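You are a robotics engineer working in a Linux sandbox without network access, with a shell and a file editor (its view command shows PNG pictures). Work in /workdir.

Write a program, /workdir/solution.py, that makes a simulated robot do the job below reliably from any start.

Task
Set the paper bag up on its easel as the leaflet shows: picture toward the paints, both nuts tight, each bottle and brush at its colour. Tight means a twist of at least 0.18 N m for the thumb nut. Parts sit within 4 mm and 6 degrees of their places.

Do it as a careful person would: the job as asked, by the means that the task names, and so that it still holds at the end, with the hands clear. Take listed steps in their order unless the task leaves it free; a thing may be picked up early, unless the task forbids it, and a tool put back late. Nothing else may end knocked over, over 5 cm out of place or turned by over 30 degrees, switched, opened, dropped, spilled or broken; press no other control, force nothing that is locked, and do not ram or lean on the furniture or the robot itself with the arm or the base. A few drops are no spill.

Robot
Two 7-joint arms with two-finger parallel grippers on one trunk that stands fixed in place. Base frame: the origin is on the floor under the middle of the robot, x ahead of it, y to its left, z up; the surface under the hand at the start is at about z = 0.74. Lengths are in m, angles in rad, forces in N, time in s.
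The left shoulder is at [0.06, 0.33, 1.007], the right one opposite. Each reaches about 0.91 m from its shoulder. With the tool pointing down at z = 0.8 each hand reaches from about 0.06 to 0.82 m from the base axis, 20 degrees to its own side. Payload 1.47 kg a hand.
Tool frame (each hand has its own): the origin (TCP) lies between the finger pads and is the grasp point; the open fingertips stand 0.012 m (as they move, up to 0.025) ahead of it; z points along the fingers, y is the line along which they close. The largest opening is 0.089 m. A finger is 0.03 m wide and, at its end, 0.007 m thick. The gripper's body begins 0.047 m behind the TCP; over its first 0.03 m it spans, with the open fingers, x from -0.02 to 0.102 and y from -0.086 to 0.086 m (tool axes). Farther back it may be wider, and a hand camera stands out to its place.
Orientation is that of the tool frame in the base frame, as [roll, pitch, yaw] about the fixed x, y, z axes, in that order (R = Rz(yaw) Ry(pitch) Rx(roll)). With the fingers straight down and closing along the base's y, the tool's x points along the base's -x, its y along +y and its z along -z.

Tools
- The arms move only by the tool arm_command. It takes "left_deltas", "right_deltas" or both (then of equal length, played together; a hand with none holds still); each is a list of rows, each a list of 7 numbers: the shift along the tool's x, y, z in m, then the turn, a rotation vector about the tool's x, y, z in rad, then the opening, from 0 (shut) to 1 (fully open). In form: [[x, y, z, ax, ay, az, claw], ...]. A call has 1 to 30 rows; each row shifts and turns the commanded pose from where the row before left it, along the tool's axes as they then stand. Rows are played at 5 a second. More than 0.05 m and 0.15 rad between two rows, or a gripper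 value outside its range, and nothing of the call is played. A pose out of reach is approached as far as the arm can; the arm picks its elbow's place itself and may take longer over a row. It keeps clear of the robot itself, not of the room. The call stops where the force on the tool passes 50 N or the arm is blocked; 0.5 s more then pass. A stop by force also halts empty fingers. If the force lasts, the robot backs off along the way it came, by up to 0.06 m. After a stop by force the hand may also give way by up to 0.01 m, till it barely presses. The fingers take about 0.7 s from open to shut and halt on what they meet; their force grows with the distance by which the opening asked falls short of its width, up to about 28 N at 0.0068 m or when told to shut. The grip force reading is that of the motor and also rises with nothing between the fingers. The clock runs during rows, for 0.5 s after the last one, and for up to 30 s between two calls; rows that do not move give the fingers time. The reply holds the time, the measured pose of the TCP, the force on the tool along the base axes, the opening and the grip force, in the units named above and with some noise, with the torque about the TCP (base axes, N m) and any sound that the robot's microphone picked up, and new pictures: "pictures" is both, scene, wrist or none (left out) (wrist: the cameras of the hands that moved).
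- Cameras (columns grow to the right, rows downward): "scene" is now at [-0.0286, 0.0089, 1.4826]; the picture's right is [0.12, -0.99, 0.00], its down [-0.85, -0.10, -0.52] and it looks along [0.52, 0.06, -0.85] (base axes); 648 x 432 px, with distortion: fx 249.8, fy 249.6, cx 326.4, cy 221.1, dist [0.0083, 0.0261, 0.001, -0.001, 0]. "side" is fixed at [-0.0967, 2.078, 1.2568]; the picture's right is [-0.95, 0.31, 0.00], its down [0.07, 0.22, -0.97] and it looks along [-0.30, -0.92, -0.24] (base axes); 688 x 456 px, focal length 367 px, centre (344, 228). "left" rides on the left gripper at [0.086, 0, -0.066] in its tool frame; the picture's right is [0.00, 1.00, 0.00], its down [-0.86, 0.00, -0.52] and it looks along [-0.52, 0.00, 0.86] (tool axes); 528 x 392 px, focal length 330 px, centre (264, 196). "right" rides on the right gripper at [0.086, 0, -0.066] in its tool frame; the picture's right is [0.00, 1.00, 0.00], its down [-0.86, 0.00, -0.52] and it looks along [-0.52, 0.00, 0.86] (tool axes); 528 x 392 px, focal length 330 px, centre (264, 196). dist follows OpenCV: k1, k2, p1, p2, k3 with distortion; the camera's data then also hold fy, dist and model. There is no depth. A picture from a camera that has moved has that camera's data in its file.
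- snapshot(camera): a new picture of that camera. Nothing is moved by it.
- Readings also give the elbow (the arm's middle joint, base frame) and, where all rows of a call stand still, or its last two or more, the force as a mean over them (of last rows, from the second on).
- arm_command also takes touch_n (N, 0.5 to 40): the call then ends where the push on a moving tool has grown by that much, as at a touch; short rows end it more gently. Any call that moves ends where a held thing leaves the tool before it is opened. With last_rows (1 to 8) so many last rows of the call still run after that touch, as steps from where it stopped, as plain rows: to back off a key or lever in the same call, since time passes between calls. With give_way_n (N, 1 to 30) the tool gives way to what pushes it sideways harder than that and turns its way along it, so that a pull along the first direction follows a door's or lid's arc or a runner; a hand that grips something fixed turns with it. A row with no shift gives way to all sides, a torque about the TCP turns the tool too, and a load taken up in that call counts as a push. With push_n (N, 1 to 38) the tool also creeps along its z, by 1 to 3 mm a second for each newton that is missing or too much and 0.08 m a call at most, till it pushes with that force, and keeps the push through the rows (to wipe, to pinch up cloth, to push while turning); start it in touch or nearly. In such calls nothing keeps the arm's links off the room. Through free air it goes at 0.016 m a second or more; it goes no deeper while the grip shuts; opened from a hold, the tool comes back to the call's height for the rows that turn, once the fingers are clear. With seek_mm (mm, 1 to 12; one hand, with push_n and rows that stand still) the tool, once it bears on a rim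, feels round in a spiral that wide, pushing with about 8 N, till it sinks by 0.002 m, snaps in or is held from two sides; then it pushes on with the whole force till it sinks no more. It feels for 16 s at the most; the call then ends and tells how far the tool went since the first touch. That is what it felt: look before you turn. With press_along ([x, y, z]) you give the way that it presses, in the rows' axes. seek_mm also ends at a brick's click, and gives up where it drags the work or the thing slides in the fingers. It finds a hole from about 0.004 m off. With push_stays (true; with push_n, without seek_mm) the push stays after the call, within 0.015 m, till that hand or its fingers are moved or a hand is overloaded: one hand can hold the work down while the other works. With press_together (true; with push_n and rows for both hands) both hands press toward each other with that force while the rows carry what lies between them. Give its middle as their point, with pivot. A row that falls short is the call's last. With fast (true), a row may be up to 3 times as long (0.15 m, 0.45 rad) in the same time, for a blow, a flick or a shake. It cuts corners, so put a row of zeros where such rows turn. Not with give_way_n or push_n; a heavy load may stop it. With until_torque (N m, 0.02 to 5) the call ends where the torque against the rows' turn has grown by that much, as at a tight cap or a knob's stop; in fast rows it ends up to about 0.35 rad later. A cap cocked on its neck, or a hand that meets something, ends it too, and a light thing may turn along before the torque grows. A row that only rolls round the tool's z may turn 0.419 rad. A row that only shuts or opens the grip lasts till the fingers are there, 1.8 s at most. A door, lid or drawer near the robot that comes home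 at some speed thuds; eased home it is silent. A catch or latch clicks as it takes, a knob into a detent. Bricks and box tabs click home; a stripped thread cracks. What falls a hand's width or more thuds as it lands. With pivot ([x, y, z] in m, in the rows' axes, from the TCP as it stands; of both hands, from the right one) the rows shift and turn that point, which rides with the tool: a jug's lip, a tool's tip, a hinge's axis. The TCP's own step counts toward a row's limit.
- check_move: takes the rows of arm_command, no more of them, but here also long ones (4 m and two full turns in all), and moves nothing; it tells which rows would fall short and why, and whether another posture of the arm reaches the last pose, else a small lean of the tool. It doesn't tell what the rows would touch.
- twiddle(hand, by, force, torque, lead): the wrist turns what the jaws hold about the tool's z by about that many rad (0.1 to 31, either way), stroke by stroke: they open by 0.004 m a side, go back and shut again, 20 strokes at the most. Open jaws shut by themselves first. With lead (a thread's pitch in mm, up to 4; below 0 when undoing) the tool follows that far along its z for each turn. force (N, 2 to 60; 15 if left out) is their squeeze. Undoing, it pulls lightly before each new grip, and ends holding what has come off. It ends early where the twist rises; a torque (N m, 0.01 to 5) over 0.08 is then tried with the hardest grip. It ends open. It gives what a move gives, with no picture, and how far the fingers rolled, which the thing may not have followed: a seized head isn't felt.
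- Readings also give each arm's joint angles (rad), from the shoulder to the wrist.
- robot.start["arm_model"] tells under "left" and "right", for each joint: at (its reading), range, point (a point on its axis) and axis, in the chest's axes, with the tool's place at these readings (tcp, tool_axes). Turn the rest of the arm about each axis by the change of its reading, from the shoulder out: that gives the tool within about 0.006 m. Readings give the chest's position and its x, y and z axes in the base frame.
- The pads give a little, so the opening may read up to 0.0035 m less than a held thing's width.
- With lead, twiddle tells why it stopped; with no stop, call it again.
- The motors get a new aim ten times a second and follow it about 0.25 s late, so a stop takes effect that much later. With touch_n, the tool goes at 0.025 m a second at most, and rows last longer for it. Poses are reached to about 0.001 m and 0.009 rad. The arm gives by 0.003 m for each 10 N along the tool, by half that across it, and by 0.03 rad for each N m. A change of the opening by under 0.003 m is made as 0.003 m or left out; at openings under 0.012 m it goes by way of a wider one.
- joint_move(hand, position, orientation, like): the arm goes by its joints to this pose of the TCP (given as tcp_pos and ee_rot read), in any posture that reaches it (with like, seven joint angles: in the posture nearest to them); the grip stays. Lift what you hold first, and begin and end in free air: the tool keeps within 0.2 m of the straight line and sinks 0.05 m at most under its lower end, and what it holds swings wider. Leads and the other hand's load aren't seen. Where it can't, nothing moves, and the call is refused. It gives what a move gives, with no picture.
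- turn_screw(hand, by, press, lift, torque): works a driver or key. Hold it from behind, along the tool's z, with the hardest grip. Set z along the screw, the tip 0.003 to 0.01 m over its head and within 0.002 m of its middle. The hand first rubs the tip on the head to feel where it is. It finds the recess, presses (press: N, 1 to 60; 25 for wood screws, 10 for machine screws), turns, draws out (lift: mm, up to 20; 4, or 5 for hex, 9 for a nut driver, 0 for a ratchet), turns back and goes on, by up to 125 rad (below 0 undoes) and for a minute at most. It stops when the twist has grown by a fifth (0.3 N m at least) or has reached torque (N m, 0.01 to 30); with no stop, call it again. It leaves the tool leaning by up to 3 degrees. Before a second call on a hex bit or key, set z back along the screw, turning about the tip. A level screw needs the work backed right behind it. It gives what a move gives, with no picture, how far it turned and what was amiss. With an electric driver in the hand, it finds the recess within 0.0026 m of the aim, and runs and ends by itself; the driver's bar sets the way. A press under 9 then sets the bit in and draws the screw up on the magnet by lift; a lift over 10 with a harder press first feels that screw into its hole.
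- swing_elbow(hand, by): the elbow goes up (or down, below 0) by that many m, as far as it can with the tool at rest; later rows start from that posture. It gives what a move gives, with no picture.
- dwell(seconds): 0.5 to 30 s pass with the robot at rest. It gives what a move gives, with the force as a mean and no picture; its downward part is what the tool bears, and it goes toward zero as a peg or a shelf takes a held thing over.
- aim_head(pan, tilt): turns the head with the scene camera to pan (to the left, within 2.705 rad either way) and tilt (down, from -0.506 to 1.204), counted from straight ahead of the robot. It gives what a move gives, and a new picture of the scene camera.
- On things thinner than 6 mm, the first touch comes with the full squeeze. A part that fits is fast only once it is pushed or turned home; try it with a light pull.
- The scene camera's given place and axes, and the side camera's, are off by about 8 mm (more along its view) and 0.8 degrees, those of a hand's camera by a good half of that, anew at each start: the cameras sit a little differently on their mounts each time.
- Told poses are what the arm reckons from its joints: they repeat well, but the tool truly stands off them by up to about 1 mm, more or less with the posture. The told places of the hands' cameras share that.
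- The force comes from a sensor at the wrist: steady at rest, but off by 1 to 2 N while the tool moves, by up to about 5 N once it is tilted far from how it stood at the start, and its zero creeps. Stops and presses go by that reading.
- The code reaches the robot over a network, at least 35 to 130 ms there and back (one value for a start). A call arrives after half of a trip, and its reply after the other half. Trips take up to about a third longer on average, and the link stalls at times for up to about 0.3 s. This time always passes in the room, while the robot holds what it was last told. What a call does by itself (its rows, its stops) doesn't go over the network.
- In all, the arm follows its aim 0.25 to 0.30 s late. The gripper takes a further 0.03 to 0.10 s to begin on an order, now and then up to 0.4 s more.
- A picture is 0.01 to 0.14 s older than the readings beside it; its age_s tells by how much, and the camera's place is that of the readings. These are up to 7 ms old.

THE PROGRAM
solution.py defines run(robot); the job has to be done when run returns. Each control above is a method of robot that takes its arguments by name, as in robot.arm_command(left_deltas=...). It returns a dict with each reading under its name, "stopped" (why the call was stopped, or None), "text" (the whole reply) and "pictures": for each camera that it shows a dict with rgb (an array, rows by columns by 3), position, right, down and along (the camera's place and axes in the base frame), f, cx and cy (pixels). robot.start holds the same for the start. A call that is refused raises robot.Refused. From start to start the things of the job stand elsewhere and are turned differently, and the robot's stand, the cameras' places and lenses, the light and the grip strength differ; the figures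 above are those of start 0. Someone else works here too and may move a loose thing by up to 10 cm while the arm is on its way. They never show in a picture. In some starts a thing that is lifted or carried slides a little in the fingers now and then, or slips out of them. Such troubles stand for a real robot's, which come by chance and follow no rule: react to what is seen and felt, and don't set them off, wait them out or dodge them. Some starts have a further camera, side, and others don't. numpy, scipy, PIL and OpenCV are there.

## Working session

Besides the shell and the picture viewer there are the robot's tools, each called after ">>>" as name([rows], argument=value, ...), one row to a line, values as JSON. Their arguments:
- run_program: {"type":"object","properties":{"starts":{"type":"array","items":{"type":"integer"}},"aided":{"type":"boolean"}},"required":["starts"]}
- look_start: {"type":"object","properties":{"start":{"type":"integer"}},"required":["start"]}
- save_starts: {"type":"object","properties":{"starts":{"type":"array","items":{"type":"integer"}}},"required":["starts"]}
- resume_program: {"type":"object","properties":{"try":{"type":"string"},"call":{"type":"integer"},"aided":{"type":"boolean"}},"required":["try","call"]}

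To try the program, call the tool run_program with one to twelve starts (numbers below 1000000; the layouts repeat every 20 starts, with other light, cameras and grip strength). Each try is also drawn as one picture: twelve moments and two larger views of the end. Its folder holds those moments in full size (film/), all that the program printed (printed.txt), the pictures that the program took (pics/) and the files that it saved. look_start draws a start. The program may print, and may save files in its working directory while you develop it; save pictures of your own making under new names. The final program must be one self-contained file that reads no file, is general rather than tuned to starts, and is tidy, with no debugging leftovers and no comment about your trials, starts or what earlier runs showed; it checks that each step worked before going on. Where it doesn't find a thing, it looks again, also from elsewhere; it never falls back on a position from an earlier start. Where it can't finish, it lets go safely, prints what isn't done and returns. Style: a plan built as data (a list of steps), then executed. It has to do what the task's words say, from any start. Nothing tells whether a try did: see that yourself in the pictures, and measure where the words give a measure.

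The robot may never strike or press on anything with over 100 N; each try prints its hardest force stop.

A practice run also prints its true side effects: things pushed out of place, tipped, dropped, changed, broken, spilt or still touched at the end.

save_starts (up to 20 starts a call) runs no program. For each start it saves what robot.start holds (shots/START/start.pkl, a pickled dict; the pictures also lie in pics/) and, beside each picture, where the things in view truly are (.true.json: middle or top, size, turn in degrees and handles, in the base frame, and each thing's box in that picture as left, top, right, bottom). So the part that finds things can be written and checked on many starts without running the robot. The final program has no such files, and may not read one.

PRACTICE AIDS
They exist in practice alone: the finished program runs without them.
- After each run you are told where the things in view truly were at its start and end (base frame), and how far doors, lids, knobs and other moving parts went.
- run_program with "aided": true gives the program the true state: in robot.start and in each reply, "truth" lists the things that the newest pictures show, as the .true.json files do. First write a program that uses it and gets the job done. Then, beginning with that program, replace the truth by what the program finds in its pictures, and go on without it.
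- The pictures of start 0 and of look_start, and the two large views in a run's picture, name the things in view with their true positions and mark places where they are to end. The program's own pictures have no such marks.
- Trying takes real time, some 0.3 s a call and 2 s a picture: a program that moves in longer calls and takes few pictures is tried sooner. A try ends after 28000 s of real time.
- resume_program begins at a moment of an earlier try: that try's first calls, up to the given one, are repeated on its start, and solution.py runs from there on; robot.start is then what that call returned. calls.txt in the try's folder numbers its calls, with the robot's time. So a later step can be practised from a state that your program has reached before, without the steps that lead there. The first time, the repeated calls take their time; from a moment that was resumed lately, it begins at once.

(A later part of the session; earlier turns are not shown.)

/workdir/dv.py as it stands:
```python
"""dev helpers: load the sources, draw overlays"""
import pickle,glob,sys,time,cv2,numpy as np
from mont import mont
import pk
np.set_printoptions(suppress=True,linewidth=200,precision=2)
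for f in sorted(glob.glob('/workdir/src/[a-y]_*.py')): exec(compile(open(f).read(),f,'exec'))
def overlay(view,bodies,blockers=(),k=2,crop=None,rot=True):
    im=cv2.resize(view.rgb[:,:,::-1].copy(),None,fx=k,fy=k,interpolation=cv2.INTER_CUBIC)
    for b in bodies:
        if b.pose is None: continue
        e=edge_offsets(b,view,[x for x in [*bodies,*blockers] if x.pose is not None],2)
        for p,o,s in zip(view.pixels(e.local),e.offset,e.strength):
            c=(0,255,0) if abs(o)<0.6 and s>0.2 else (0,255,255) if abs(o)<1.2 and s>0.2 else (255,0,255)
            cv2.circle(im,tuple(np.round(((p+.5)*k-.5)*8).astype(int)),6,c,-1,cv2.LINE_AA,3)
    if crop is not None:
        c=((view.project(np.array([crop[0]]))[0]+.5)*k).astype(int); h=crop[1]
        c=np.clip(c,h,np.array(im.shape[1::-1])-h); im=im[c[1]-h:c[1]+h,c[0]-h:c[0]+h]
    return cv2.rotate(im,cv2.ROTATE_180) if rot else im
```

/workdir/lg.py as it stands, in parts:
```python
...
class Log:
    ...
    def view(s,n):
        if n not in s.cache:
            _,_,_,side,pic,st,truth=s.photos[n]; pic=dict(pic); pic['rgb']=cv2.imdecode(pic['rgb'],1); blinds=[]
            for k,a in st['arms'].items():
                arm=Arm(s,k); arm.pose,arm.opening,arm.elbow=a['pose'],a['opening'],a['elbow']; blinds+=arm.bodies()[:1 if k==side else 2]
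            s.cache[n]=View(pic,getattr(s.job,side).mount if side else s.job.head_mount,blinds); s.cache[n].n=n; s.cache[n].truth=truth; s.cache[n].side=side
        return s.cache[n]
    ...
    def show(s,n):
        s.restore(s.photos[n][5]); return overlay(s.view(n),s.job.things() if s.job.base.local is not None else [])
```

```bash
cd /workdir && find runs/012_start12 -type f | head -20; f=$(find runs/012_start12 -name dbg.txt); grep -n "" $f | cut -c1-230 | sed -n 1,140p
```

```text
runs/012_start12/dbg.txt
runs/012_start12/film/01_14s.png
runs/012_start12/film/08_245s.png
runs/012_start12/film/03_58s.png
runs/012_start12/film/04_111s.png
runs/012_start12/film/09_290s.png
runs/012_start12/film/06_165s.png
runs/012_start12/film/10_361s.png
runs/012_start12/film/00_0s.png
runs/012_start12/film/05_132s.png
runs/012_start12/film/07_194s.png
runs/012_start12/film/11_417s.png
runs/012_start12/film/02_38s.png
runs/012_start12/calls.txt
runs/012_start12/solution.py
runs/012_start12/printed.txt
runs/012_start12/pics/001_scene.png
runs/012_start12/pics/014_left.png
runs/012_start12/pics/007_left.json
runs/012_start12/pics/123_left.png
1:[   0.0 #1]  find_easel -> [485.5  46.5 749.    0.    0.    0. ] cpu 0.8
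2:[  30.6 #25]  survey -> base [477.83  46.03 748.98   0.     0.     0.16] mount [-4.18  3.41 -3.08  0.4  -0.16  0.25] cpu 2.5
3:[  61.7 #50]  survey -> base [478.26  46.04 748.99   0.     0.     0.13] mount [-0.86  4.22 -1.17  0.11  0.01 -0.64] cpu 1.7
4:[  61.7 #50]   search -> right upright  [-35.1 234.9   3.9  -0.1   0.    0. ] err [-0.3  0.1 -0.1] true tilt 0 yaw -90.0 cpu 0.7
5:[  61.7 #50]   search -> left upright  [-35.  325.3   3.7   0.   -0.1  -0.2] err [-0.5  0.2 -0.3] true tilt 0 yaw -90.0 cpu 0.5
6:[  61.7 #50]   search -> bag  [ 70.2 280.3   4.   -0.1   0.9  -0.1] err [-0.4  0.6 -0. ] true tilt 1 yaw -90.0 cpu 0.6
7:[  61.7 #50]   search -> black brush  [  69.7 -314.8    4.    -0.3    0.1   -0.2] err [ 0.8  0.8 -0.1] true tilt 0 yaw -90.0 cpu 0.9
8:[  61.7 #50]   search -> blue brush  [  70.  -235.6    4.     0.1    0.2   -0.3] err [ 1.1 -0.6  0. ] true tilt 0 yaw -90.0 cpu 0.7
9:[  61.7 #50]   search -> bar  [-125.1  280.2   -0.     0.     0.     0. ] err [-0.4 -0.  -0. ] true tilt 0 yaw -90.0 cpu 11.4
10:[  61.7 #50]   search -> left nut  [-178.6 -351.4   -0.     0.     0.    -0.1] err [ 0.4 -0.8 -0. ] true tilt 0 yaw 106.0 cpu 3.2
11:[  61.7 #50]   search -> right nut  [-178.5 -351.4   -0.     0.     0.    -0.1] err [ 0.6 -0.8 -0. ] true tilt 0 yaw 106.0 cpu 3.1
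12:[  61.7 #50]   search -> red bottle  [ -74.4 -300.6   -0.     0.     0.    -0.1] err [ 0.6 -0.7 -0.3] true tilt 0 yaw -122.0 cpu 11.8
13:[  61.7 #50]   search -> green bottle  [ -71.2 -185.9   -0.     0.     0.    -0.1] err [ 0.5 -0.  -0.3] true tilt 0 yaw 61.0 cpu 10.3
14:[  61.7 #50]  take_stock -> [-0.24  0.21 -0.01 -0.   -0.   -0.04] cpu 46.5
15:[  61.7 #50]  install right upright
16:[  61.7 #50]   pick right upright left tilt 0 cam [ 0. -1.  0.] slack 293 roll -83 bend 57 at [  0.   0. 157.]
17:[  98.2 #56]    resight -> True right upright [16] [-35.1 234.5   3.8   0.    0.    1.3] err [-0.3 -0.5 -0.2] true tilt 0 yaw -90.0 cpu 0.3
18:[ 106.6 #61]   pick -> opening 23.9 cpu 0.4
19:[ 106.6 #61]   lower_into right upright left tilt 0 cam [ 0. -1.  0.] slack 116 roll -52 bend 65 final True at [ 35.  -73.5  10.    0.    0.    0. ]
20:[ 110.6 #64]     gauge -> True right upright [17] [ 36.5 -77.2  41.7  -2.2  -0.1   0.1] err [ 0.6 -1.  -1.4] true tilt 0 yaw -90.0 sd [0.59 0.43 0.41 0.08 0.14 0.18] nudge [-0.14  0.06 -0.18] cpu 0.5
21:[ 110.6 #64]    measure_held -> unsure 0.58 off [ 1.48 -3.7  31.65 -2.23 -0.09  0.11] hold [   3.9     0.    183.76  125.85 -126.46   -2.2 ] cpu 0.5
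22:[ 112.2 #65]    steer -> False to [ 0. -0. 32.] at [ 0.75  0.92 31.03] F [-0.6  0.4 -1.1] cpu 0.0
23:[ 113.5 #66]    steer -> False to [ 0. -0. 23.] at [-0.55  0.92 24.03] F [-0.5  0.  -0.6] cpu 0.0
24:[ 113.5 #67]     gauge -> True right upright [18] [ 34.8 -72.1  34.4   0.2  -0.1   0.1] err [-0.3 -0.5 -1.6] true tilt 2 yaw -90.0 sd [0.52 0.39 0.35 0.08 0.34 0.15] nudge [-0.08  0.04  0.02] cpu 0.5
25:[ 113.5 #67]    measure_held -> unsure 1.11 off [-0.19  1.43 24.45  0.19 -0.11  0.1 ] hold [   3.53   -0.19  183.36  125.92 -126.58   -2.39] cpu 0.5
26:[ 115.3 #68]    steer -> False to [ 0.  -0.  21.5] at [-0.51 -1.3  21.32] F [-0.5  0.3 -0.6] cpu 0.0
27:[ 117.3 #69]        stop: stopped in row 6 (left hand): the force on the tool changed by as much as was asked; the c [-1.   0.2  0. ] [-0.04 -0.08  0.01]
28:[ 117.3 #69]    steer -> True to [ 0. -0. 16.] at [ 0.41  0.13 17.95] F [-1.   0.2  0. ] cpu 0.0
29:[ 118.5 #70]    steer -> False to [ 0.41  0.13 23.95] at [ 1.01  0.25 23.95] F [-0.7  0.2 -0.6] cpu 0.0
30:[ 119.3 #71]    steer -> False to [-1.  0. 23.] at [-0.19  0.25 23.55] F [-0.7  0.2 -0.6] cpu 0.0
31:[ 121.9 #72]        stop: stopped in row 8 (left hand): the force on the tool changed by as much as was asked; the c [-0.4  0.2  0.5] [-0.04 -0.11  0.  ]
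32:[ 121.9 #72]    steer -> True to [-1.  0. 16.] at [-0.87 -0.05 18.15] F [-0.4  0.2  0.5] cpu 0.0
33:[ 123.2 #73]    steer -> False to [-0.87 -0.05 24.15] at [-2.05 -0.03 24.44] F [-0.3  0.7 -0.9] cpu 0.0
34:[ 124.2 #74]    steer -> False to [ 1. -0. 23.] at [ 1.5   0.05 22.75] F [-0.7  0.3 -1. ] cpu 0.0
35:[ 126.4 #75]        stop: stopped in row 7 (left hand): the force on the tool changed by as much as was asked; the c [-1.1  0.6  0.4] [-0.1 -0.1  0. ]
36:[ 126.4 #75]    steer -> True to [ 1. -0. 16.] at [ 0.91 -0.45 18.15] F [-1.1  0.6  0.4] cpu 0.0
37:[ 127.6 #76]    steer -> False to [ 0.91 -0.45 24.15] at [ 0.91 -0.65 23.65] F [-0.7  0.5 -0.9] cpu 0.0
38:[ 128.4 #77]    steer -> False to [-0.5  -0.87 23.  ] at [ 0.21 -0.55 23.55] F [-0.7  0.3 -0.9] cpu 0.0
39:[ 131.5 #80]    watch -> right tilt 18 cam [-0.8  0.5 -0.3] slack 332 roll -94 bend 36 cpu 0.1
40:[ 131.5 #82]     gauge -> True right upright [20, 21] [ 35.  -69.8  34.6   2.    0.    0.1] err [ 0.1  0.7 -0.5] true tilt 2 yaw -90.0 sd [0.44 0.35 0.27 0.07 0.13 0.14] nudge [-0.07  0.36  0.23] cpu 1.0
41:[ 131.5 #82]    measure_held -> unsure 0.46 off [-0.    3.7  24.58  2.03  0.02  0.09] hold [  -1.13    0.07  182.53  126.83 -127.46   -0.16] cpu 1.1
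42:[ 134.1 #83]    steer -> False to [ 0.  -0.  21.5] at [-1.14 -0.05 21.3 ] F [-0.7  0.4 -0.7] cpu 0.0
43:[ 135.9 #84]    steer -> False to [ 0. -0. 16.] at [-0.57 -0.04 16.1 ] F [-0.7  0.6 -0.6] cpu 0.0
44:[ 137.3 #85]    steer -> False to [ 0. -0.  3.] at [ 0.31 -0.23  2.8 ] F [-0.6  0.2 -0.5] cpu 0.0
45:[ 139.3 #86]        stop: stopped in row 6 (left hand): the force on the tool changed by as much as was asked; the c [-0.5  0.1  0.3] [-0.01 -0.05  0.01]
46:[ 139.3 #86]    steer -> True to [-0.  0. -3.] at [ 0.21 -0.33 -0.5 ] F [-0.5  0.1  0.3] cpu 0.0
47:[ 143.2 #91]    gauge -> True right upright [22, 23] [ 35.5 -74.2   9.9  -0.4  -0.1  -0.9] err [ 0.6 -0.2 -0.2] true tilt 0 yaw -90.0 sd [0.17 0.16 0.55 0.16 0.1  0.34] nudge [-0.15  0.22  0.24] cpu 1.1
48:[ 143.2 #91]   confirm -> True right upright cpu 1.1
49:[ 143.2 #91]  install left upright
50:[ 143.2 #91]   pick left upright left tilt 0 cam [ 1. -0.  0.] slack 294 roll -6 bend 57 at [  0.   0. 157.]
51:[ 151.9 #96]    resight -> True left upright [24] [-33.5 325.6   3.6   0.    0.   -2.6] err [ 0.2  0.7 -0.4] true tilt 0 yaw -90.0 cpu 0.3
52:[ 160.6 #101]   pick -> opening 23.9 cpu 0.4
53:[ 160.6 #101]   lower_into left upright left tilt 0 cam [ 1.  0. -0.] slack 188 roll 25 bend 60 final True at [35.  73.5 10.  -0.  -0.  -0. ]
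54:[ 164.2 #104]     gauge -> True left upright [25] [38.7 75.2 41.9  0.3 -1.1  0.2] err [ 1.4 -0.1 -1.1] true tilt 1 yaw -89.0 sd [0.56 0.43 0.35 0.11 0.14 0.25] nudge [-0.04  0.16 -0.14] cpu 0.5
55:[ 164.2 #104]    measure_held -> unsure 0.61 off [ 3.67  1.7  31.94  0.29 -1.1   0.21] hold [   3.63   -0.38  182.58 -179.91    0.6     2.  ] cpu 0.6
56:[ 166.0 #107]     gauge -> True left upright [26] [39.1 76.3 43.   0.6 -1.1  0.3] err [ 2.9  0.2 -1.1] true tilt 1 yaw -89.0 sd [0.58 0.43 0.35 0.1  0.14 0.24] nudge [-0.05  0.12 -0.06] cpu 0.6
57:[ 166.0 #107]    measure_held -> unsure 0.58 off [ 4.11  2.79 32.98  0.57 -1.09  0.28] hold [   7.2    -1.59  182.13 -179.49    0.78    3.77] cpu 0.6
58:[ 167.7 #110]     gauge -> True left upright [27] [39.2 74.8 42.8  0.3 -1.2  0.4] err [ 3.8  1.2 -1.3] true tilt 2 yaw -89.0 sd [0.58 0.43 0.39 0.1  0.14 0.25] nudge [-0.02  0.09 -0.05] cpu 0.5
59:[ 167.7 #110]    measure_held -> unsure 0.58 off [ 4.15  1.29 32.76  0.26 -1.19  0.44] hold [  10.56   -1.96  182.49 -179.29    0.97    5.27] cpu 0.6
60:[ 169.4 #113]     gauge -> True left upright [28] [23.9 72.1 44.8 -0.5  3.5 -0.1] err [-0.6  0.1 -0.5] true tilt 4 yaw -90.0 sd [0.55 0.43 0.34 0.08 0.13 0.23] nudge [ 0.15  0.13 -0.13] cpu 0.6
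61:[ 169.4 #113]    measure_held -> unsure 0.58 off [-11.05  -1.39  34.77  -0.48   3.52  -0.11] hold [ -0.39   0.26 182.24 179.98  -0.77   0.03] cpu 0.6
62:[ 171.1 #114]    steer -> False to [ 0. -0. 32.] at [-1.   -1.39 32.  ] F [-0.5  0.2 -0.8] cpu 0.0
63:[ 172.6 #115]    steer -> False to [ 0. -0. 23.] at [-0.28  1.38 22.8 ] F [-0.4  0.2 -0.6] cpu 0.0
64:[ 172.6 #116]     gauge -> True left upright [29] [36.4 75.2 32.9  0.3 -0.4 -0.1] err [ 0.5 -0.3 -0.1] true tilt 0 yaw -90.0 sd [0.51 0.39 0.31 0.08 0.13 0.18] nudge [ 0.06 -0.01 -0.21] cpu 0.6
65:[ 172.6 #116]    measure_held -> unsure 0.56 off [ 1.38  1.66 22.92  0.28 -0.41 -0.08] hold [  1.22   0.01 182.12 179.96  -0.84  -0.82] cpu 0.6
66:[ 174.2 #117]    steer -> False to [ 0.  -0.  21.5] at [ 2.12 -1.18 21.72] F [-0.3  0.5 -0.8] cpu 0.0
67:[ 176.1 #118]    steer -> False to [ 0. -0. 16.] at [-0.1   0.71 15.91] F [ 0.4  0.2 -0.3] cpu 0.0
68:[ 177.5 #119]    steer -> False to [ 0. -0.  3.] at [-1.86  0.63  2.42] F [-0.2  0.4 -0.6] cpu 0.0
69:[ 179.5 #120]        stop: stopped in row 6 (left hand): the force on the tool changed by as much as was asked; the c [-0.1  0.6 -0.2] [-0.08 -0.1   0.01]
70:[ 179.5 #120]    steer -> True to [-0.  0. -3.] at [ 0.85 -0.26 -0.39] F [-0.1  0.6 -0.2] cpu 0.0
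71:[ 183.4 #124]    gauge -> True left upright [30] [39.1 74.6  8.4  0.2 -1.6 -5.4] err [ 1.1  1.4 -1.7] true tilt 0 yaw -90.0 sd [0.57 0.21 0.79 0.12 0.46 0.68] nudge [ 0.01 -0.   -0.  ] cpu 0.6
72:[ 190.7 #127]    gauge -> True left upright [31] [28.  71.6 13.2  0.  -0.   6. ] err [-7.4 -1.4  3.2] true tilt 0 yaw -90.0 sd [0.83 0.18 0.53 0.11 0.55 0.33] nudge [0.02 0.01 0.09] cpu 0.6
73:[ 190.7 #127]   confirm -> False left upright cpu 1.3
74:[ 190.7 #127]   find left upright
75:[ 195.5 #133]    search -> left upright [32, 33] not found cpu 5.5
76:[ 205.7 #139]    search -> left upright [34, 35] [-59.5 -28.3  23.5 -60.7  69.9  77. ] err [-93.3   3.6 -80.9] true tilt 0 yaw -90.0 cpu 5.3
77:[ 205.7 #139]   !! install the left upright cannot be gripped where it is
78:[ 205.7 #139]  install left upright
79:[ 205.7 #139]   !! install the left upright cannot be gripped where it is
80:[ 205.7 #139]  install left upright
81:[ 205.7 #139]   !! install the left upright cannot be gripped where it is
82:[ 205.7 #139]  install red bottle
83:[ 205.7 #139]   pick red bottle right tilt 0 cam [0.5 0.9 0. ] slack 356 roll -48 bend 42 at [ 0.  0. 82.]
84:[ 218.0 #144]    resight -> True red bottle [36] [ -74.5 -299.2    0.3   -0.     0.     1.1] err [ 0.9  0.4 -0. ] true tilt 0 yaw -122.0 cpu 0.4
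85:[ 226.2 #149]   pick -> opening 24.7 cpu 0.4
86:[ 226.2 #149]   lower_into red bottle right tilt 0 cam [-0.  1.  0.] slack 104 roll -39 bend 58 final True at [-35. 100.  10.   0.  -0.  30.]
87:[ 231.7 #152]     gauge -> True red bottle [37] [-36.   98.3  42.    0.6  -0.6  30.3] err [-0.1 -0.3 -1.3] true tilt 0 yaw -93.0 sd [0.62 0.43 0.54 0.13 0.22 0.3 ] nudge [-0.13 -0.12  0.32] cpu 0.7
88:[ 231.7 #152]    measure_held -> unsure 0.54 off [-1.71 -1.02 32.03  0.45 -0.75  0.3 ] hold [ -0.89   0.56 108.89 155.68  89.91  -1.06] cpu 0.7
89:[ 233.5 #153]    steer -> False to [ 0.  0. 32.] at [-1.05  0.13 31.75] F [ 0.  -0.3 -0.8] cpu 0.0
90:[ 234.7 #154]    steer -> False to [ 0.  0. 23.] at [ 0.08  0.74 23.44] F [ 0.1 -0.4 -0.7] cpu 0.0
91:[ 234.7 #155]     gauge -> True red bottle [38] [-34.7 100.5  33.4  -0.   -0.1  30.3] err [ 0.7 -0.2 -1.9] true tilt 1 yaw -93.0 sd [0.53 0.39 0.44 0.12 0.2  0.2 ] nudge [-0.04 -0.11  0.18] cpu 0.7
92:[ 234.7 #155]    measure_held -> unsure 0.50 off [ 0.49  0.31 23.35 -0.03 -0.1   0.31] hold [ -0.92   1.   108.97 155.65  89.85  -1.13] cpu 0.7
93:[ 236.5 #156]    steer -> False to [ 0.   0.  21.5] at [ 0.36 -0.49 21.05] F [ 0.2 -0.4 -1.1] cpu 0.0
94:[ 238.3 #157]    steer -> False to [ 0.  0. 16.] at [ 0.36  0.51 16.05] F [ 0.3 -0.7 -0.8] cpu 0.0
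95:[ 239.7 #158]    steer -> False to [0. 0. 3.] at [ 0.56 -0.17  3.35] F [-0.1 -0.4 -0.7] cpu 0.0
96:[ 242.0 #159]        stop: stopped in row 7 (right hand): the force on the tool changed by as much as was asked; the  [ 0.1 -0.7  0. ] [0.09 0.   0.  ]
97:[ 242.0 #159]    steer -> True to [-0. -0. -3.] at [ 0.77  0.51 -1.05] F [ 0.1 -0.7  0. ] cpu 0.0
98:[ 247.3 #163]    gauge -> True red bottle [39] [-34.5 100.3  11.9  -0.7  -0.4  30.8] err [0.9 1.3 1.6] true tilt 0 yaw -93.0 sd [0.21 0.28 0.65 0.29 0.22 1.49] nudge [-0.26 -0.47  1.01] cpu 0.6
99:[ 247.3 #163]   confirm -> True red bottle cpu 0.7
100:[ 247.3 #163]  install green bottle
101:[ 247.3 #163]   pick green bottle right tilt 0 cam [0.5 0.9 0. ] slack 315 roll -31 bend 43 at [ 0.  0. 82.]
102:[ 251.3 #166]    resight -> True green bottle [40] [ -71.2 -186.2    0.2   -0.     0.     2.7] err [ 0.7  0.3 -0. ] true tilt 0 yaw 61.0 cpu 0.4
103:[ 259.4 #171]   pick -> opening 24.7 cpu 0.4
104:[ 259.4 #171]   lower_into green bottle right tilt 0 cam [-0.  1.  0.] slack 148 roll -43 bend 54 final True at [-35.  40.  10.   0.   0.  30.]
105:[ 263.4 #174]     gauge -> True green bottle [41] [-35.5  40.8  43.5   1.   -0.4  29.8] err [ 1.   0.1 -0.7] true tilt 0 yaw 88.0 sd [0.59 0.43 0.42 0.13 0.23 0.3 ] nudge [ 0.1  -0.37  0.06] cpu 0.7
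106:[ 263.4 #174]    measure_held -> unsure 0.53 off [-0.01  0.89 33.53  0.83 -0.65 -0.17] hold [   0.14    0.06  107.35 -155.48  -89.83    0.99] cpu 0.7
107:[ 265.0 #175]    steer -> False to [ 0.  0. 32.] at [ 0.29 -0.09 32.34] F [ 0.  -0.4 -1.2] cpu 0.0
108:[ 266.4 #176]    steer -> False to [ 0.  0. 23.] at [ 0.15  0.41 22.64] F [-0.1 -0.4 -0.9] cpu 0.0
109:[ 266.4 #177]     gauge -> True green bottle [42] [-34.6  41.9  32.2   1.1  -0.9  29.6] err [ 0.5 -0.1 -1. ] true tilt 1 yaw 88.0 sd [0.53 0.39 0.38 0.13 0.24 0.2 ] nudge [ 0.16 -0.13  0.11] cpu 0.7
110:[ 266.4 #177]    measure_held -> unsure 0.51 off [ 1.28  1.41 22.19  0.83 -1.13 -0.43] hold [   1.51    0.27  107.77 -154.96  -89.78    3.17] cpu 0.7
111:[ 268.0 #178]    steer -> False to [ 0.   0.  21.5] at [ 0.01 -0.1  22.11] F [ 0.1 -0.6 -0.9] cpu 0.0
112:[ 270.0 #179]    steer -> False to [ 0.  0. 16.] at [ 0.02  1.13 15.1 ] F [ 0.4  0.2 -1.2] cpu 0.0
113:[ 271.5 #180]    steer -> False to [0. 0. 3.] at [-0.29 -0.34  3.33] F [ 0.   0.1 -1.1] cpu 0.0
114:[ 273.7 #181]        stop: stopped in row 7 (right hand): the force on the tool changed by as much as was asked; the  [-0.1 -0.4  0. ] [0.09 0.   0.  ]
115:[ 273.7 #181]    steer -> True to [-0. -0. -3.] at [-0.1  -0.21 -0.19] F [-0.1 -0.4  0. ] cpu 0.0
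116:[ 277.3 #185]    gauge -> True green bottle [43] [-35.   41.2  14.6  -0.9  -0.   47.4] err [0.  2.9 4.4] true tilt 0 yaw 88.0 sd [0.21 0.3  0.62 0.32 0.22 1.49] nudge [ 0.09 -0.23  0.3 ] cpu 0.7
117:[ 281.4 #188]    gauge -> True green bottle [44] [-40.7  38.9  18.2  -2.9  -2.8  52.8] err [-8.2  0.9  7.9] true tilt 0 yaw 88.0 sd [0.66 0.34 0.77 0.33 0.58 1.46] nudge [ 0.05  0.02 -0.24] cpu 0.7
118:[ 281.4 #188]   confirm -> False green bottle cpu 1.5
119:[ 281.4 #188]   find green bottle
120:[ 292.1 #196]    search -> green bottle [45, 46] [-37.3  38.   27.4  -1.    2.4  43.7] err [-0.1  0.4 17.2] true tilt 0 yaw 88.0 cpu 2.0
121:[ 292.1 #196]   pick green bottle left tilt 3 cam [ 0.2 -1.   0. ] slack 247 roll -47 bend 50 at [ 0.  0. 82.]
122:[ 296.7 #199]    resight -> True green bottle [47] [-37.8  39.9  26.9  -0.8   2.1  43.3] err [-0.7  2.1 16.6] true tilt 0 yaw 88.0 cpu 0.4
123:[ 300.1 #201]       stop: stopped in row 8 (left hand): the force on the tool changed by as much as was asked; the c [-0.2  0.3  0.5] [-0.04 -0.02  0.02]
124:[ 301.9 #202]    !! pick the fingers met something on the way to the green bottle
125:[ 301.9 #202]   !! install the fingers met something on the way to the green bottle
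126:[ 301.9 #202]  install green bottle
127:[ 301.9 #202]   pick green bottle left tilt 2 cam [ 0.2 -1.   0. ] slack 249 roll -47 bend 50 at [ 0.  0. 82.]
128:[ 303.3 #205]    resight -> True green bottle [48] [-36.5  40.8  27.   -0.    0.   43. ] err [-0.8  1.7 16.8] true tilt 0 yaw 88.0 cpu 0.4
129:[ 312.5 #211]    !! pick the fingers missed the green bottle
130:[ 312.5 #211]   !! install the fingers missed the green bottle
131:[ 312.5 #211]  install green bottle
132:[ 312.5 #211]   pick green bottle left tilt 0 cam [ 0.2 -1.   0. ] slack 252 roll -44 bend 49 at [ 0.  0. 82.]
133:[ 313.9 #214]    resight -> True green bottle [49] [-36.3  41.1  27.2  -0.    0.   42.2] err [-0.6  1.  17. ] true tilt 0 yaw 82.0 cpu 0.4
134:[ 323.1 #220]    !! pick the fingers missed the green bottle
135:[ 323.1 #220]   !! install the fingers missed the green bottle
136:[ 323.1 #220]  install black brush
137:[ 323.1 #220]   pick black brush right tilt 0 cam [ 0.5  0.9 -0. ] slack 216 roll -52 bend 50 at [ 0.  0. 96.]
138:[ 329.5 #225]    resight -> True black brush [50] [  67.7 -316.9    3.1   -0.     0.    -1.2] err [-0.5 -1.7 -0.8] true tilt 0 yaw -90.0 cpu 0.4
139:[ 338.3 #230]   pick -> opening 10.6 cpu 0.5
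140:[ 338.3 #230]   lower_into black brush right tilt 0 cam [-0.5  0.9  0. ] slack 208 roll -81 bend 51 final True at [-35. -55.  10.   0.  -0.  60.]
```

```bash
cd /workdir && cat > t11.py <<'E'
from lg import *
L=Log('012_start12')
ims=[]
for n in (17,25,30,31):
    # state after the photo: show with state at photo time
    ims.append(L.show(n))
cv2.imwrite('v/a.png',np.vstack([np.hstack(ims[:2]),np.hstack(ims[2:])]))
print(L.view(25).truth)
E
python t11.py | cut -c1-3000
```

```text
[{'name': 'grooved upright', 'centre': [0.513, 0.121, 0.898], 'size': [0.024, 0.024, 0.212], 'yaw': -89.0, 'tilt': 1, 'foot_top_z': [0.791, 1.004]}, {'name': 'grooved upright', 'centre': [0.513, -0.027, 0.865], 'size': [0.024, 0.024, 0.212], 'yaw': -90.0, 'tilt': 0, 'foot_top_z': [0.759, 0.971]}, {'name': 'half painted gift bag', 'centre': [0.55, 0.326, 0.86], 'size': [0.133, 0.005, 0.214], 'yaw': -90.0, 'tilt': 1, 'foot_top_z': [0.753, 0.967]}, {'name': 'slotted bar', 'centre': [0.353, 0.326, 0.754], 'size': [0.196, 0.028, 0.01], 'yaw': -90.0, 'tilt': 0, 'foot_top_z': [0.749, 0.759]}, {'name': 'barn red craft bottle', 'centre': [0.404, -0.254, 0.799], 'size': [0.032, 0.032, 0.1], 'yaw': -122.0, 'tilt': 0, 'foot_top_z': [0.749, 0.849]}, {'name': 'pine craft bottle', 'centre': [0.407, -0.14, 0.799], 'size': [0.032, 0.032, 0.1], 'yaw': 61.0, 'tilt': 0, 'foot_top_z': [0.749, 0.849]}, {'name': 'black mop brush', 'centre': [0.548, -0.269, 0.828], 'size': [0.012, 0.012, 0.15], 'yaw': -90.0, 'tilt': 0, 'foot_top_z': [0.753, 0.903]}, {'name': 'blue mop brush', 'centre': [0.548, -0.189, 0.828], 'size': [0.012, 0.012, 0.15], 'yaw': -90.0, 'tilt': 0, 'foot_top_z': [0.753, 0.903]}, {'name': 'thumb nut', 'centre': [0.298, -0.117, 0.756], 'size': [0.028, 0.028, 0.014], 'yaw': 68.0, 'tilt': 0, 'foot_top_z':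 [0.749, 0.763]}, {'name': 'thumb nut', 'centre': [0.3, -0.305, 0.756], 'size': [0.028, 0.028, 0.014], 'yaw': 106.0, 'tilt': 0, 'foot_top_z': [0.749, 0.763]}, {'name': 'easel base', 'centre': [0.478, 0.046, 0.764], 'size': [0.27, 0.14, 0.03], 'yaw': -90.0, 'tilt': 0, 'foot_top_z': [0.749, 0.779]}, {'name': 'easel work board', 'centre': [0.458, 0.046, 0.755], 'size': [0.82, 0.33, 0.031], 'yaw': -90.0, 'tilt': 0, 'foot_top_z': [0.74, 0.771]}, {'name': 'bag easel leaflet', 'centre': [0.824, -0.047, 0.873], 'size': [0.42, 0.193, 0.265], 'yaw': -102.0, 'tilt': 0, 'foot_top_z': [0.74, 1.005]}]
```

View /workdir/v/a.png

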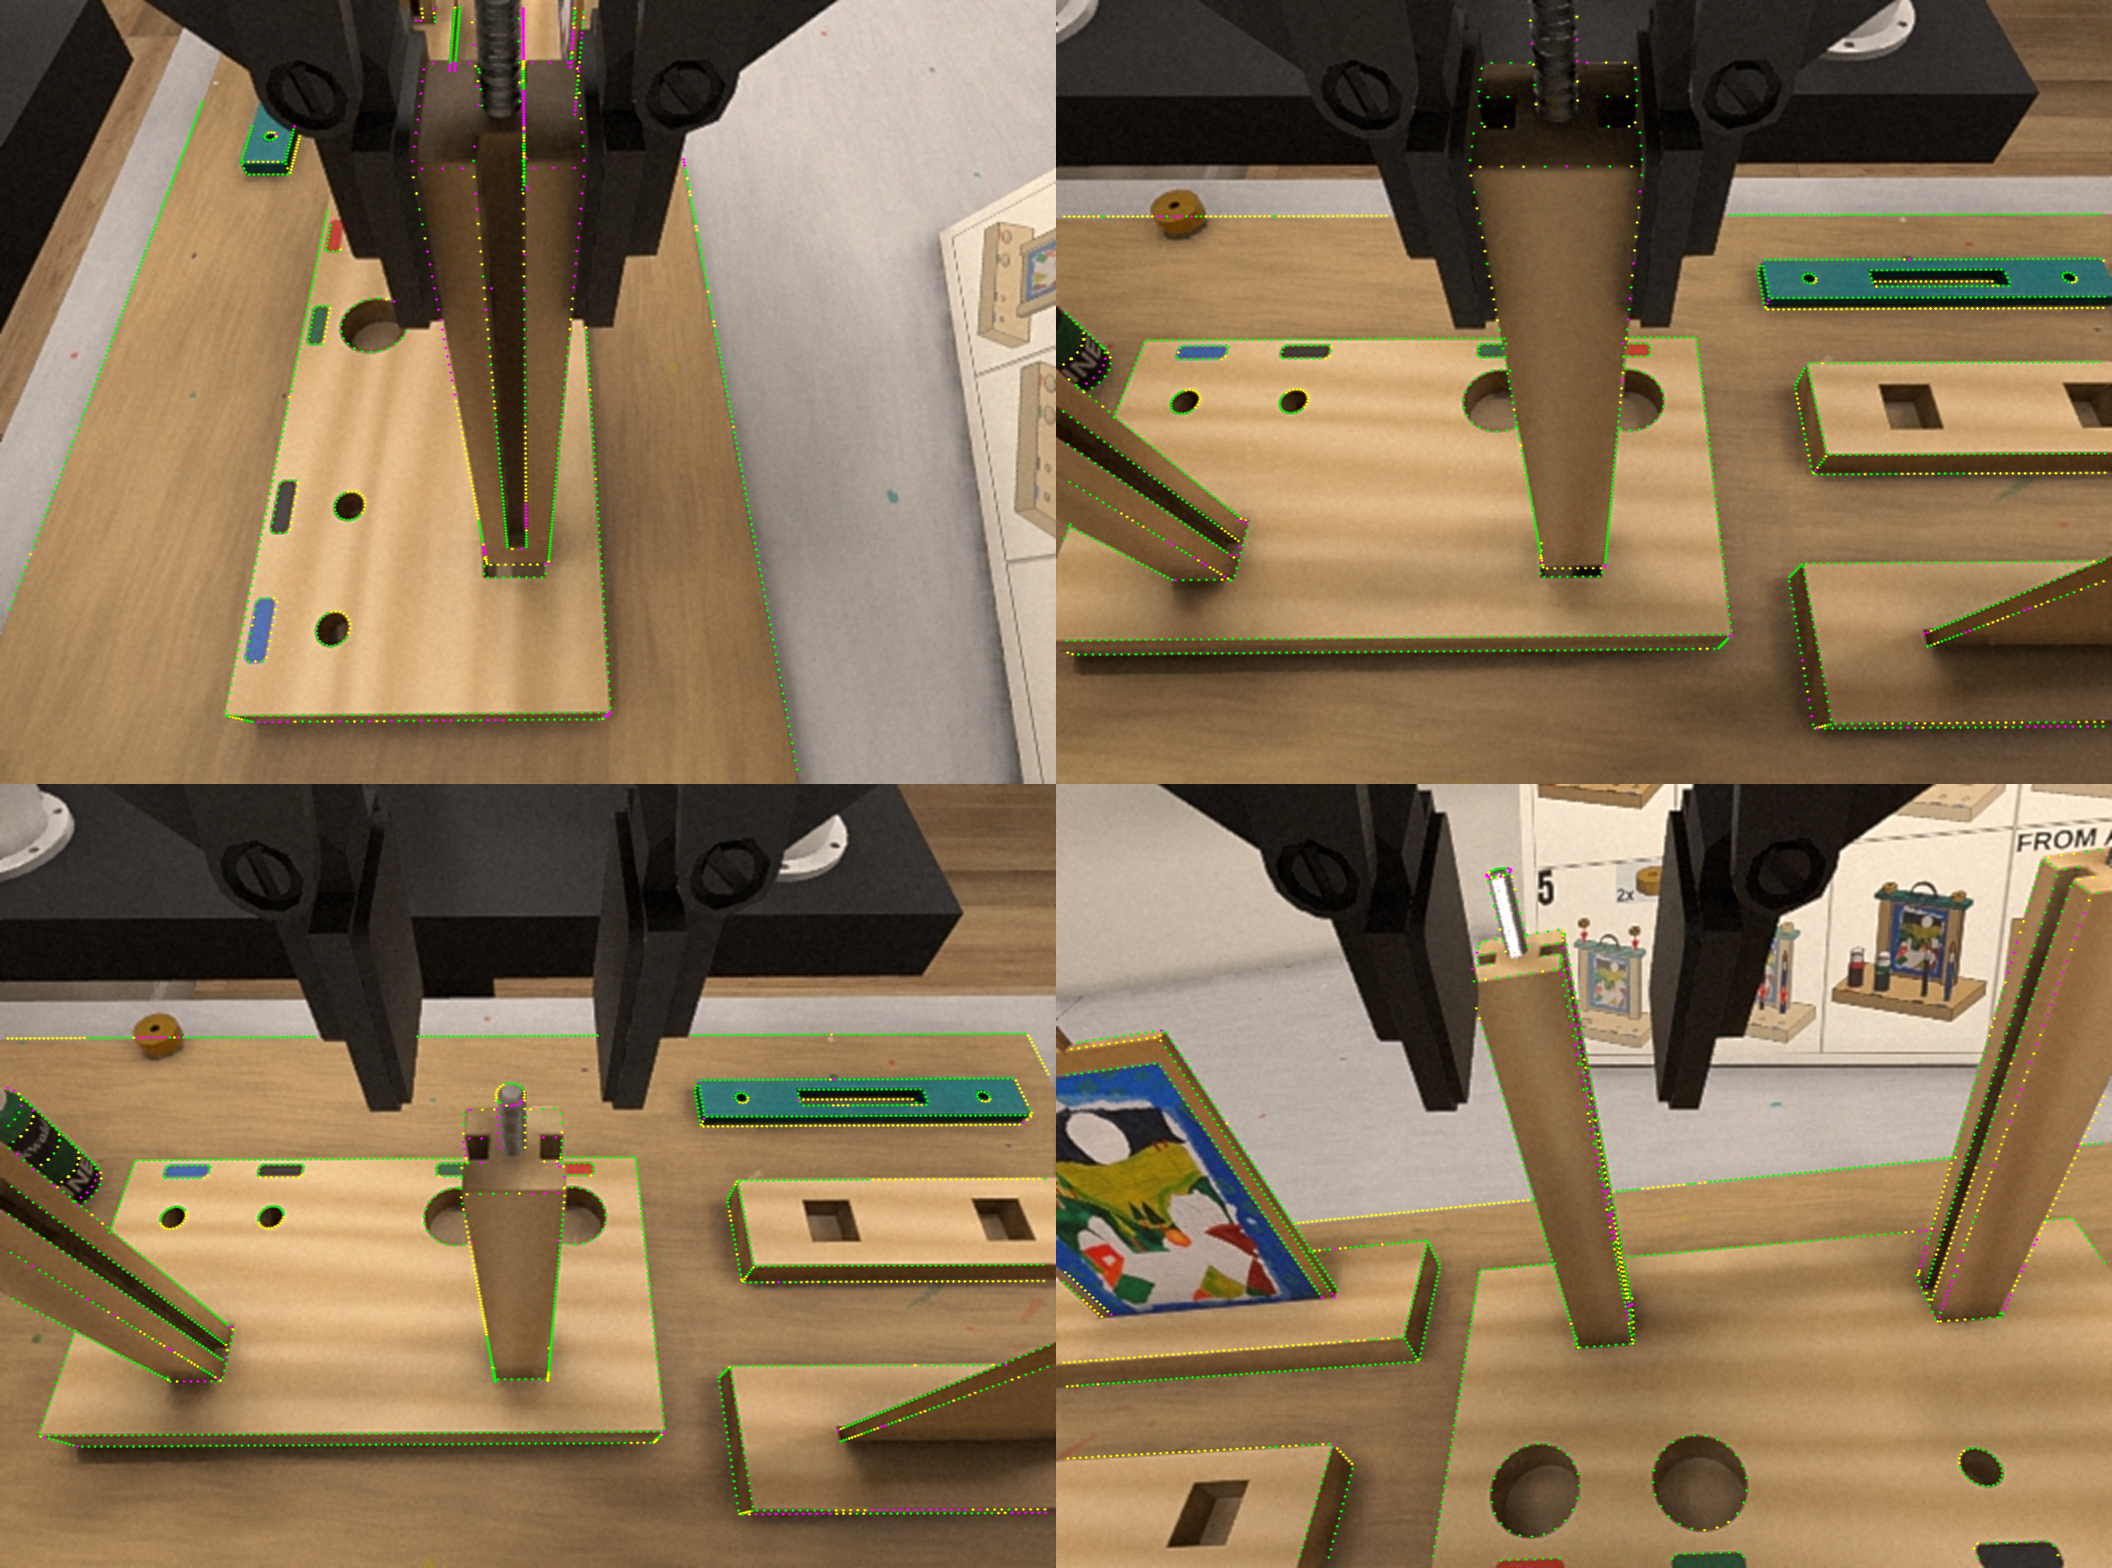

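```bash
cd /workdir && grep -v "search ->" runs/012_start7/dbg.txt | grep -n -A45 "install bag" | cut -c1-215 | head -75
```

```text
49:[ 184.2 #111]  install bag
50-[ 184.2 #111]   pick bag left tilt 80 cam [ 0.  -0.2  1. ] slack 11 roll -111 bend 98 at [ -0. -24. 202.]
51-[ 189.7 #114]    resight -> True bag [31] [ 68.  280.1   4.   -0.1   1.1   1.6] err [-2.3  0.3 -0. ] true tilt 1 yaw -90.0 cpu 0.2
52-[ 200.6 #119]   pick -> opening 4.9 cpu 0.3
53-[ 200.6 #119]   lower_into bag left tilt 80 cam [ 0.  -0.2  1. ] slack 47 roll -115 bend 73 final True at [34.22  0.31 30.    0.    0.    0.29]
54-[ 206.0 #122]     gauge -> True bag [32] [ 43.   -2.4 227.6   0.5  -1.6   0.8] err [ 3.8 -3.4 -4.4] true tilt 0 yaw -90.0 sd [1.62 0.53 1.41 0.23 1.11 0.16] nudge [ 0.24 -0.08  0.02] cpu 0.5
55-[ 206.0 #122]    measure_held -> unsure 3.64 off [  8.66  -2.76 197.62   0.48  -1.64   0.5 ] hold [-206.61   -8.23   38.65  -76.22   75.17  -62.75] cpu 0.5
56-[ 215.0 #126]    watch -> right tilt 18 cam [-0.8  0.5 -0.3] slack 106 roll -122 bend 59 cpu 0.1
57-[ 215.0 #128]     gauge -> True bag [34, 35] [ 45.1  -4.  227.   -0.   -1.9   0.6] err [ 5.9 -4.  -6. ] true tilt 0 yaw -90.0 sd [0.33 0.44 0.69 0.19 0.17 0.13] nudge [-0.5  -0.11 -0.01] cpu 0.8
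58-[ 215.0 #128]    measure_held -> unsure 0.49 off [  9.83  -4.5  197.04  -0.03  -1.86   0.92] hold [-206.89   -9.69   40.34  -76.93   75.22  -62.5 ] cpu 0.8
59-[ 217.4 #132]     gauge -> True bag [36, 37] [ 35.5   1.8 232.6  -0.2  -0.   -0.9] err [ 5.7 -3.  -5.4] true tilt 2 yaw -91.0 sd [0.31 0.43 0.68 0.19 0.15 0.13] nudge [-0.05  0.08  0.  ] cpu 0.8
60-[ 217.4 #132]    measure_held -> unsure 0.49 off [ -0.21   1.07 202.57  -0.16  -0.01  -0.47] hold [-206.75   -9.48   39.92  -77.45   75.18  -62.75] cpu 0.8
61-[ 219.6 #133]    steer -> False to [  0.   0. 200.] at [  0.21   0.08 199.76] F [ 0.2 -0.2 -0.8] cpu 0.0
62-[ 222.0 #134]    steer -> False to [  0.   0. 174.] at [  0.05  -0.63 174.66] F [ 0.1 -0.1 -0.6] cpu 0.0
63-[ 222.0 #136]     gauge -> True bag [38, 39] [ 35.8  -0.4 203.2  -0.3   0.1  -0.6] err [ 5.2 -3.1 -6.8] true tilt 2 yaw -90.0 sd [0.31 0.38 0.49 0.14 0.12 0.11] nudge [-0.26 -0.02  0.  ] cpu 0.8
64-[ 222.0 #136]    measure_held -> unsure 0.45 off [ -0.07  -1.24 173.18  -0.32   0.07  -0.14] hold [-208.1    -9.69   40.77  -77.7    75.26  -62.77] cpu 0.8
65-[ 223.9 #137]    steer -> False to [  0.    0.  172.5] at [  0.53   0.87 172.06] F [ 0.2  0.  -0.6] cpu 0.0
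66-[ 226.0 #138]    steer -> False to [  0.   0. 167.] at [  0.14  -1.02 167.57] F [ 0.4 -0.5 -0.6] cpu 0.0
67-[ 227.4 #139]        stop: stopped in row 4 (left hand): the force on the tool changed by as much as was asked; the c [0.4 0.  0. ] [-0.1   0.01 -0.05]
68-[ 227.4 #139]    steer -> True to [0. 0. 3.] at [  0.06  -1.93 164.5 ] F [0.4 0.  0. ] cpu 0.0
69-[ 228.6 #140]    steer -> False to [  0.5   0.  168.5] at [ -0.91   1.13 167.85] F [ 0.4 -0.1 -0.8] cpu 0.0
70-[ 230.1 #141]        stop: stopped in row 4 (left hand): the force on the tool changed by as much as was asked; the c [ 0.7 -0.3 -0.6] [-0.03  0.01 -0.1 ]
71-[ 230.1 #141]    steer -> True to [0.5 0.  3. ] at [ -0.53   0.21 163.35] F [ 0.7 -0.3 -0.6] cpu 0.0
72-[ 231.3 #142]    steer -> False to [  0.96  -0.19 167.35] at [  2.62  -1.42 168.21] F [ 0.4 -0.1 -0.8] cpu 0.0
73-[ 232.8 #143]        stop: stopped in row 4 (left hand): the force on the tool changed by as much as was asked; the c [ 0.2 -0.1 -0.7] [-0.05  0.   -0.02]
74-[ 232.8 #143]    steer -> True to [ 0.96 -0.19  3.  ] at [  1.71  -1.23 163.3 ] F [ 0.2 -0.1 -0.7] cpu 0.0
75-[ 234.1 #144]    steer -> False to [  1.41  -0.41 167.3 ] at [  1.15   0.58 167.95] F [ 0.2 -0.3 -0.6] cpu 0.0
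76-[ 235.6 #145]        stop: stopped in row 5 (left hand): the force on the tool changed by as much as was asked; the c [ 0.3 -0.4 -0.5] [ 0.    0.01 -0.04]
77-[ 235.6 #145]    steer -> True to [ 1.41 -0.41  3.  ] at [  0.9    0.25 161.65] F [ 0.3 -0.4 -0.5] cpu 0.0
78-[ 236.9 #146]    steer -> False to [  1.71  -0.81 165.65] at [  1.14  -2.09 165.78] F [ 0.4 -0.4 -0.7] cpu 0.0
79-[ 241.4 #151]    gauge -> True bag [40, 41] [ 23.2  -4.6 194.4   3.6   6.4   5.8] err [-1.2 18.  44.5] true tilt 44 yaw -100.0 sd [0.31 0.41 0.35 0.24 0.12 0.16] nudge [-0.17  0.12 -0.01] cpu 0.9
80-[ 249.9 #156]    gauge -> True bag [42] [30.1 -1.3 25.4 -1.1 -0.6 -1.1] err [  -7.7   29.4 -123.6] true tilt 44 yaw -100.0 sd [0.43 0.29 0.41 0.2  0.27 0.66] nudge [ 0.06  0.   -0.  ] cpu 0.5
81-[ 249.9 #156]   confirm -> False bag cpu 1.5
82-[ 249.9 #156]   find bag
83-[ 265.3 #165]   !! install the bag cannot be gripped where it is
84:[ 265.3 #165]  install bag
85-[ 265.3 #165]   !! install the bag cannot be gripped where it is
86:[ 265.3 #165]  install bag
87-[ 265.3 #165]   !! install the bag cannot be gripped where it is
88-[ 265.3 #165]  install red bottle
89-[ 265.3 #165]   pick red bottle right tilt 10 cam [ 0.9 -0.5  0.2] slack 127 roll 32 bend 44 at [ 1. -1. 82.]
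90-[ 273.1 #168]    resight -> True red bottle [45] [  12.8 -319.9    0.7    0.     0.    -0.5] err [ 0.5 -0.2  0.5] true tilt 0 yaw 104.0 cpu 0.3
91-[ 281.4 #173]   pick -> opening 24.9 cpu 0.4
92-[ 281.4 #173]   lower_into red bottle right tilt 10 cam [0.9 0.5 0.2] slack 69 roll 3 bend 52 final True at [-35. 100.  10.  -0.   0.  60.]
93-[ 286.9 #176]     gauge -> True red bottle [46] [-37.4  98.7  32.8   0.7   3.3  59.9] err [1.  0.6 2.5] true tilt 3 yaw 165.0 sd [0.66 0.43 0.5  0.16 0.21 0.29] nudge [0.08 0.01 0.38] cpu 0.8
94-[ 286.9 #176]    measure_held -> unsure 0.54 off [-2.32  1.45 22.77  2.19  2.41 -0.05] hold [ -21.64   -1.11  118.76 -169.     45.16  -19.42] cpu 0.8
95-[ 289.0 #179]     gauge -> True red bottle [47] [-34.9  98.9  41.4   0.    0.2  59.9] err [0.9 1.  2.2] true tilt 0 yaw 165.0 sd [0.68 0.44 0.52 0.16 0.22 0.29] nudge [ 0.01 -0.04  0.35] cpu 0.7
96-[ 289.0 #179]    measure_held -> unsure 0.53 off [-0.91 -0.6  31.4   0.1   0.11 -0.11] hold [ -21.91   -0.95  119.12 -168.87   45.08  -19.44] cpu 0.7
97-[ 290.7 #180]    steer -> False to [ 0. -0. 32.] at [ 0.15  0.21 32.6 ] F [ 0.2  0.4 -0.7] cpu 0.0
98-[ 292.1 #181]    steer -> False to [ 0. -0. 23.] at [-0.11 -0.23 22.64] F [ 0.   0.3 -1. ] cpu 0.0
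99-[ 292.1 #182]     gauge -> True red bottle [48] [-35.   99.9  32.1  -0.4  -0.6  60. ] err [1.3 0.9 1.8] true tilt 1 yaw 165.0 sd [0.57 0.39 0.41 0.13 0.19 0.2 ] nudge [ 0.11  0.16 -0.05] cpu 0.7
100-[ 292.1 #182]    measure_held -> unsure 0.50 off [-0.1  -0.05 22.07 -0.61 -0.25 -0.05] hold [ -21.79   -0.88  119.73 -169.12   45.22  -19.04] cpu 0.7
101-[ 294.0 #183]    steer -> False to [ 0.  -0.  21.5] at [ 0.14  0.07 21.62] F [-0.1  0.3 -0.7] cpu 0.0
102-[ 295.9 #184]    steer -> False to [ 0. -0. 16.] at [-0.42  0.4  15.48] F [ 0.4  0.3 -0.7] cpu 0.0
103-[ 297.3 #185]    steer -> False to [ 0. -0.  3.] at [ 0.85 -0.2   3.23] F [-0.3  0.7 -0.7] cpu 0.0
104-[ 298.9 #186]        stop: stopped in row 5 (right hand): the force on the tool changed by as much as was asked; the  [0.9 0.3 0.4] [ 0.   -0.03  0.  ]
105-[ 298.9 #186]    steer -> True to [-0.  0. -3.] at [ 0.81 -0.05  2.54] F [0.9 0.3 0.4] cpu 0.0
106-[ 302.7 #190]    gauge -> True red bottle [49] [-33.9  99.7  13.6  -0.3   0.   60.5] err [0.8 0.1 3.4] true tilt 0 yaw 164.0 sd [0.2  0.17 0.77 0.22 0.28 1.47] nudge [ 0.13 -0.05  0.25] cpu 0.7
107-[ 308.4 #193]    gauge -> True red bottle [50] [-35.2  99.3  10.9  -0.2  -0.4  59.6] err [-0.6 -0.6  0.7] true tilt 0 yaw 164.0 sd [0.55 0.17 0.52 0.26 0.43 1.49] nudge [ 0.    0.17 -0.23] cpu 0.7
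108-[ 308.4 #193]   confirm -> True red bottle cpu 1.5
109-[ 308.4 #193]  install green bottle
110-[ 308.4 #193]   pick green bottle right tilt 10 cam [-0.9  0.5 -0.2] slack 124 roll -135 bend 46 at [ 1. -1. 82.]
111-[ 313.1 #196]    resight -> True green bottle [51] [   3.7 -189.3    0.7    0.     0.     0.2] err [-1.4  0.8  0.5] true tilt 0 yaw 110.0 cpu 0.4
112-[ 321.2 #201]   pick -> opening 25.2 cpu 0.4
113-[ 321.2 #201]   lower_into green bottle right tilt 10 cam [-0.9  0.5 -0.2] slack 77 roll -113 bend 57 final True at [-35.  40.  10.  -0.  -0.   0.]
114-[ 326.3 #204]     gauge -> True green bottle [52] [-33.4  38.9  44.1   0.3   0.3   0.3] err [-1.3  0.6  0.8] true tilt 1 yaw 110.0 sd [0.58 0.43 0.34 0.12 0.24 0.3 ] nudge [ 0.1   0.08 -0.12] cpu 0.7
115-[ 326.3 #204]    measure_held -> unsure 0.54 off [ 1.62 -1.1  34.06  0.28  0.26  0.3 ] hold [  14.79    0.15  105.28  -43.98 -163.7     4.38] cpu 0.7
116-[ 328.3 #205]    steer -> False to [ 0.   -0.01 32.  ] at [-0.79  1.58 32.16] F [ 0.1  0.2 -0.9] cpu 0.0
117-[ 329.9 #206]    steer -> False to [ 0. -0. 23.] at [ 0.25 -1.07 22.62] F [ 0.   0.3 -0.8] cpu 0.0
118-[ 329.9 #207]     gauge -> True green bottle [53] [-34.7  38.8  32.8  -0.5  -0.4  -0.2] err [-1.3  0.1  0.6] true tilt 1 yaw 110.0 sd [0.52 0.39 0.3  0.1  0.24 0.2 ] nudge [ 0.09  0.06 -0.08] cpu 0.7
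119-[ 329.9 #207]    measure_held -> unsure 0.51 off [ 0.33 -1.19 22.82 -0.45 -0.4  -0.17] hold [  14.69   -0.07  105.1   -44.06 -163.99    4.23] cpu 0.7
120-[ 331.8 #208]    steer -> False to [ 0.  -0.  21.5] at [-0.44  0.14 21.55] F [ 0.3  0.3 -0.8] cpu 0.0
121-[ 333.5 #209]        stop: stopped in row 6 (right hand): the force on the tool changed by as much as was asked; the  [-0.3  0.6 -0.8] [0.01 0.09 0.  ]
122-[ 333.5 #209]    steer -> True to [ 0. -0. 16.] at [-0.82  0.64 18.85] F [-0.3  0.6 -0.8] cpu 0.0
123-[ 334.6 #210]    steer -> False to [-0.82  0.64 24.85] at [-0.54  0.84 25.55] F [ 0.1  0.4 -0.7] cpu 0.0
```

```bash
cd /workdir && for s in 12 0 7 18 3; do echo == $s; grep -n -B3 -m1 "fell short" runs/012_start$s/dbg.txt | cut -c1-260; grep TEXT runs/012_start$s/dbg.txt | cut -c14-200 | sort | uniq -c | sort -rn | head -5; done
```

```text
== 12
== 0
== 7
161-[ 386.7 #242]   lower_into black brush right tilt 8 cam [-0.5  0.9  0.1] slack 87 roll -104 bend 64 final True at [-35. -55.  10.  -0.  -0.  90.]
162-[ 388.4 #246]     gauge -> True black brush [62, 63] [-43.7 -38.1  47.9   8.9  -1.5  89.7] err [  8.2 -14.1  -7.8] true tilt 5 yaw -3.0 sd [0.94 0.38 0.44 0.11 0.44 0.3 ] nudge [0.02 0.18 0.12] cpu 1.6
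163-[ 388.4 #246]    measure_held -> unsure 0.70 off [16.89  8.68 37.94  4.72 -6.66 -0.16] hold [ -22.86   -1.45  120.37 -173.06  -46.81   -1.54] cpu 1.7
164:[ 391.4 #248]    !! lower_into the right hand fell short of its aim
== 18
211-[ 413.1 #271]   gauge -> True green bottle [58, 59] [-36.9  39.1  10.1  -0.9   1.2   0.3] err [-1.  -1.  -0.1] true tilt 0 yaw 25.0 sd [0.46 0.27 0.62 0.37 0.5  1.48] nudge [-0.02  0.02  0.22] cpu 1.3
212-[ 413.1 #271]  finish 
213-[ 413.1 #271]   lower_into bag left tilt 11 cam [-0.  -1.  -0.2] slack 115 roll -85 bend 62 final False at [ 70.91 280.48   3.9    0.     0.     0.09]
214:[ 421.9 #273]    !! lower_into the left hand fell short of its aim
== 3
```

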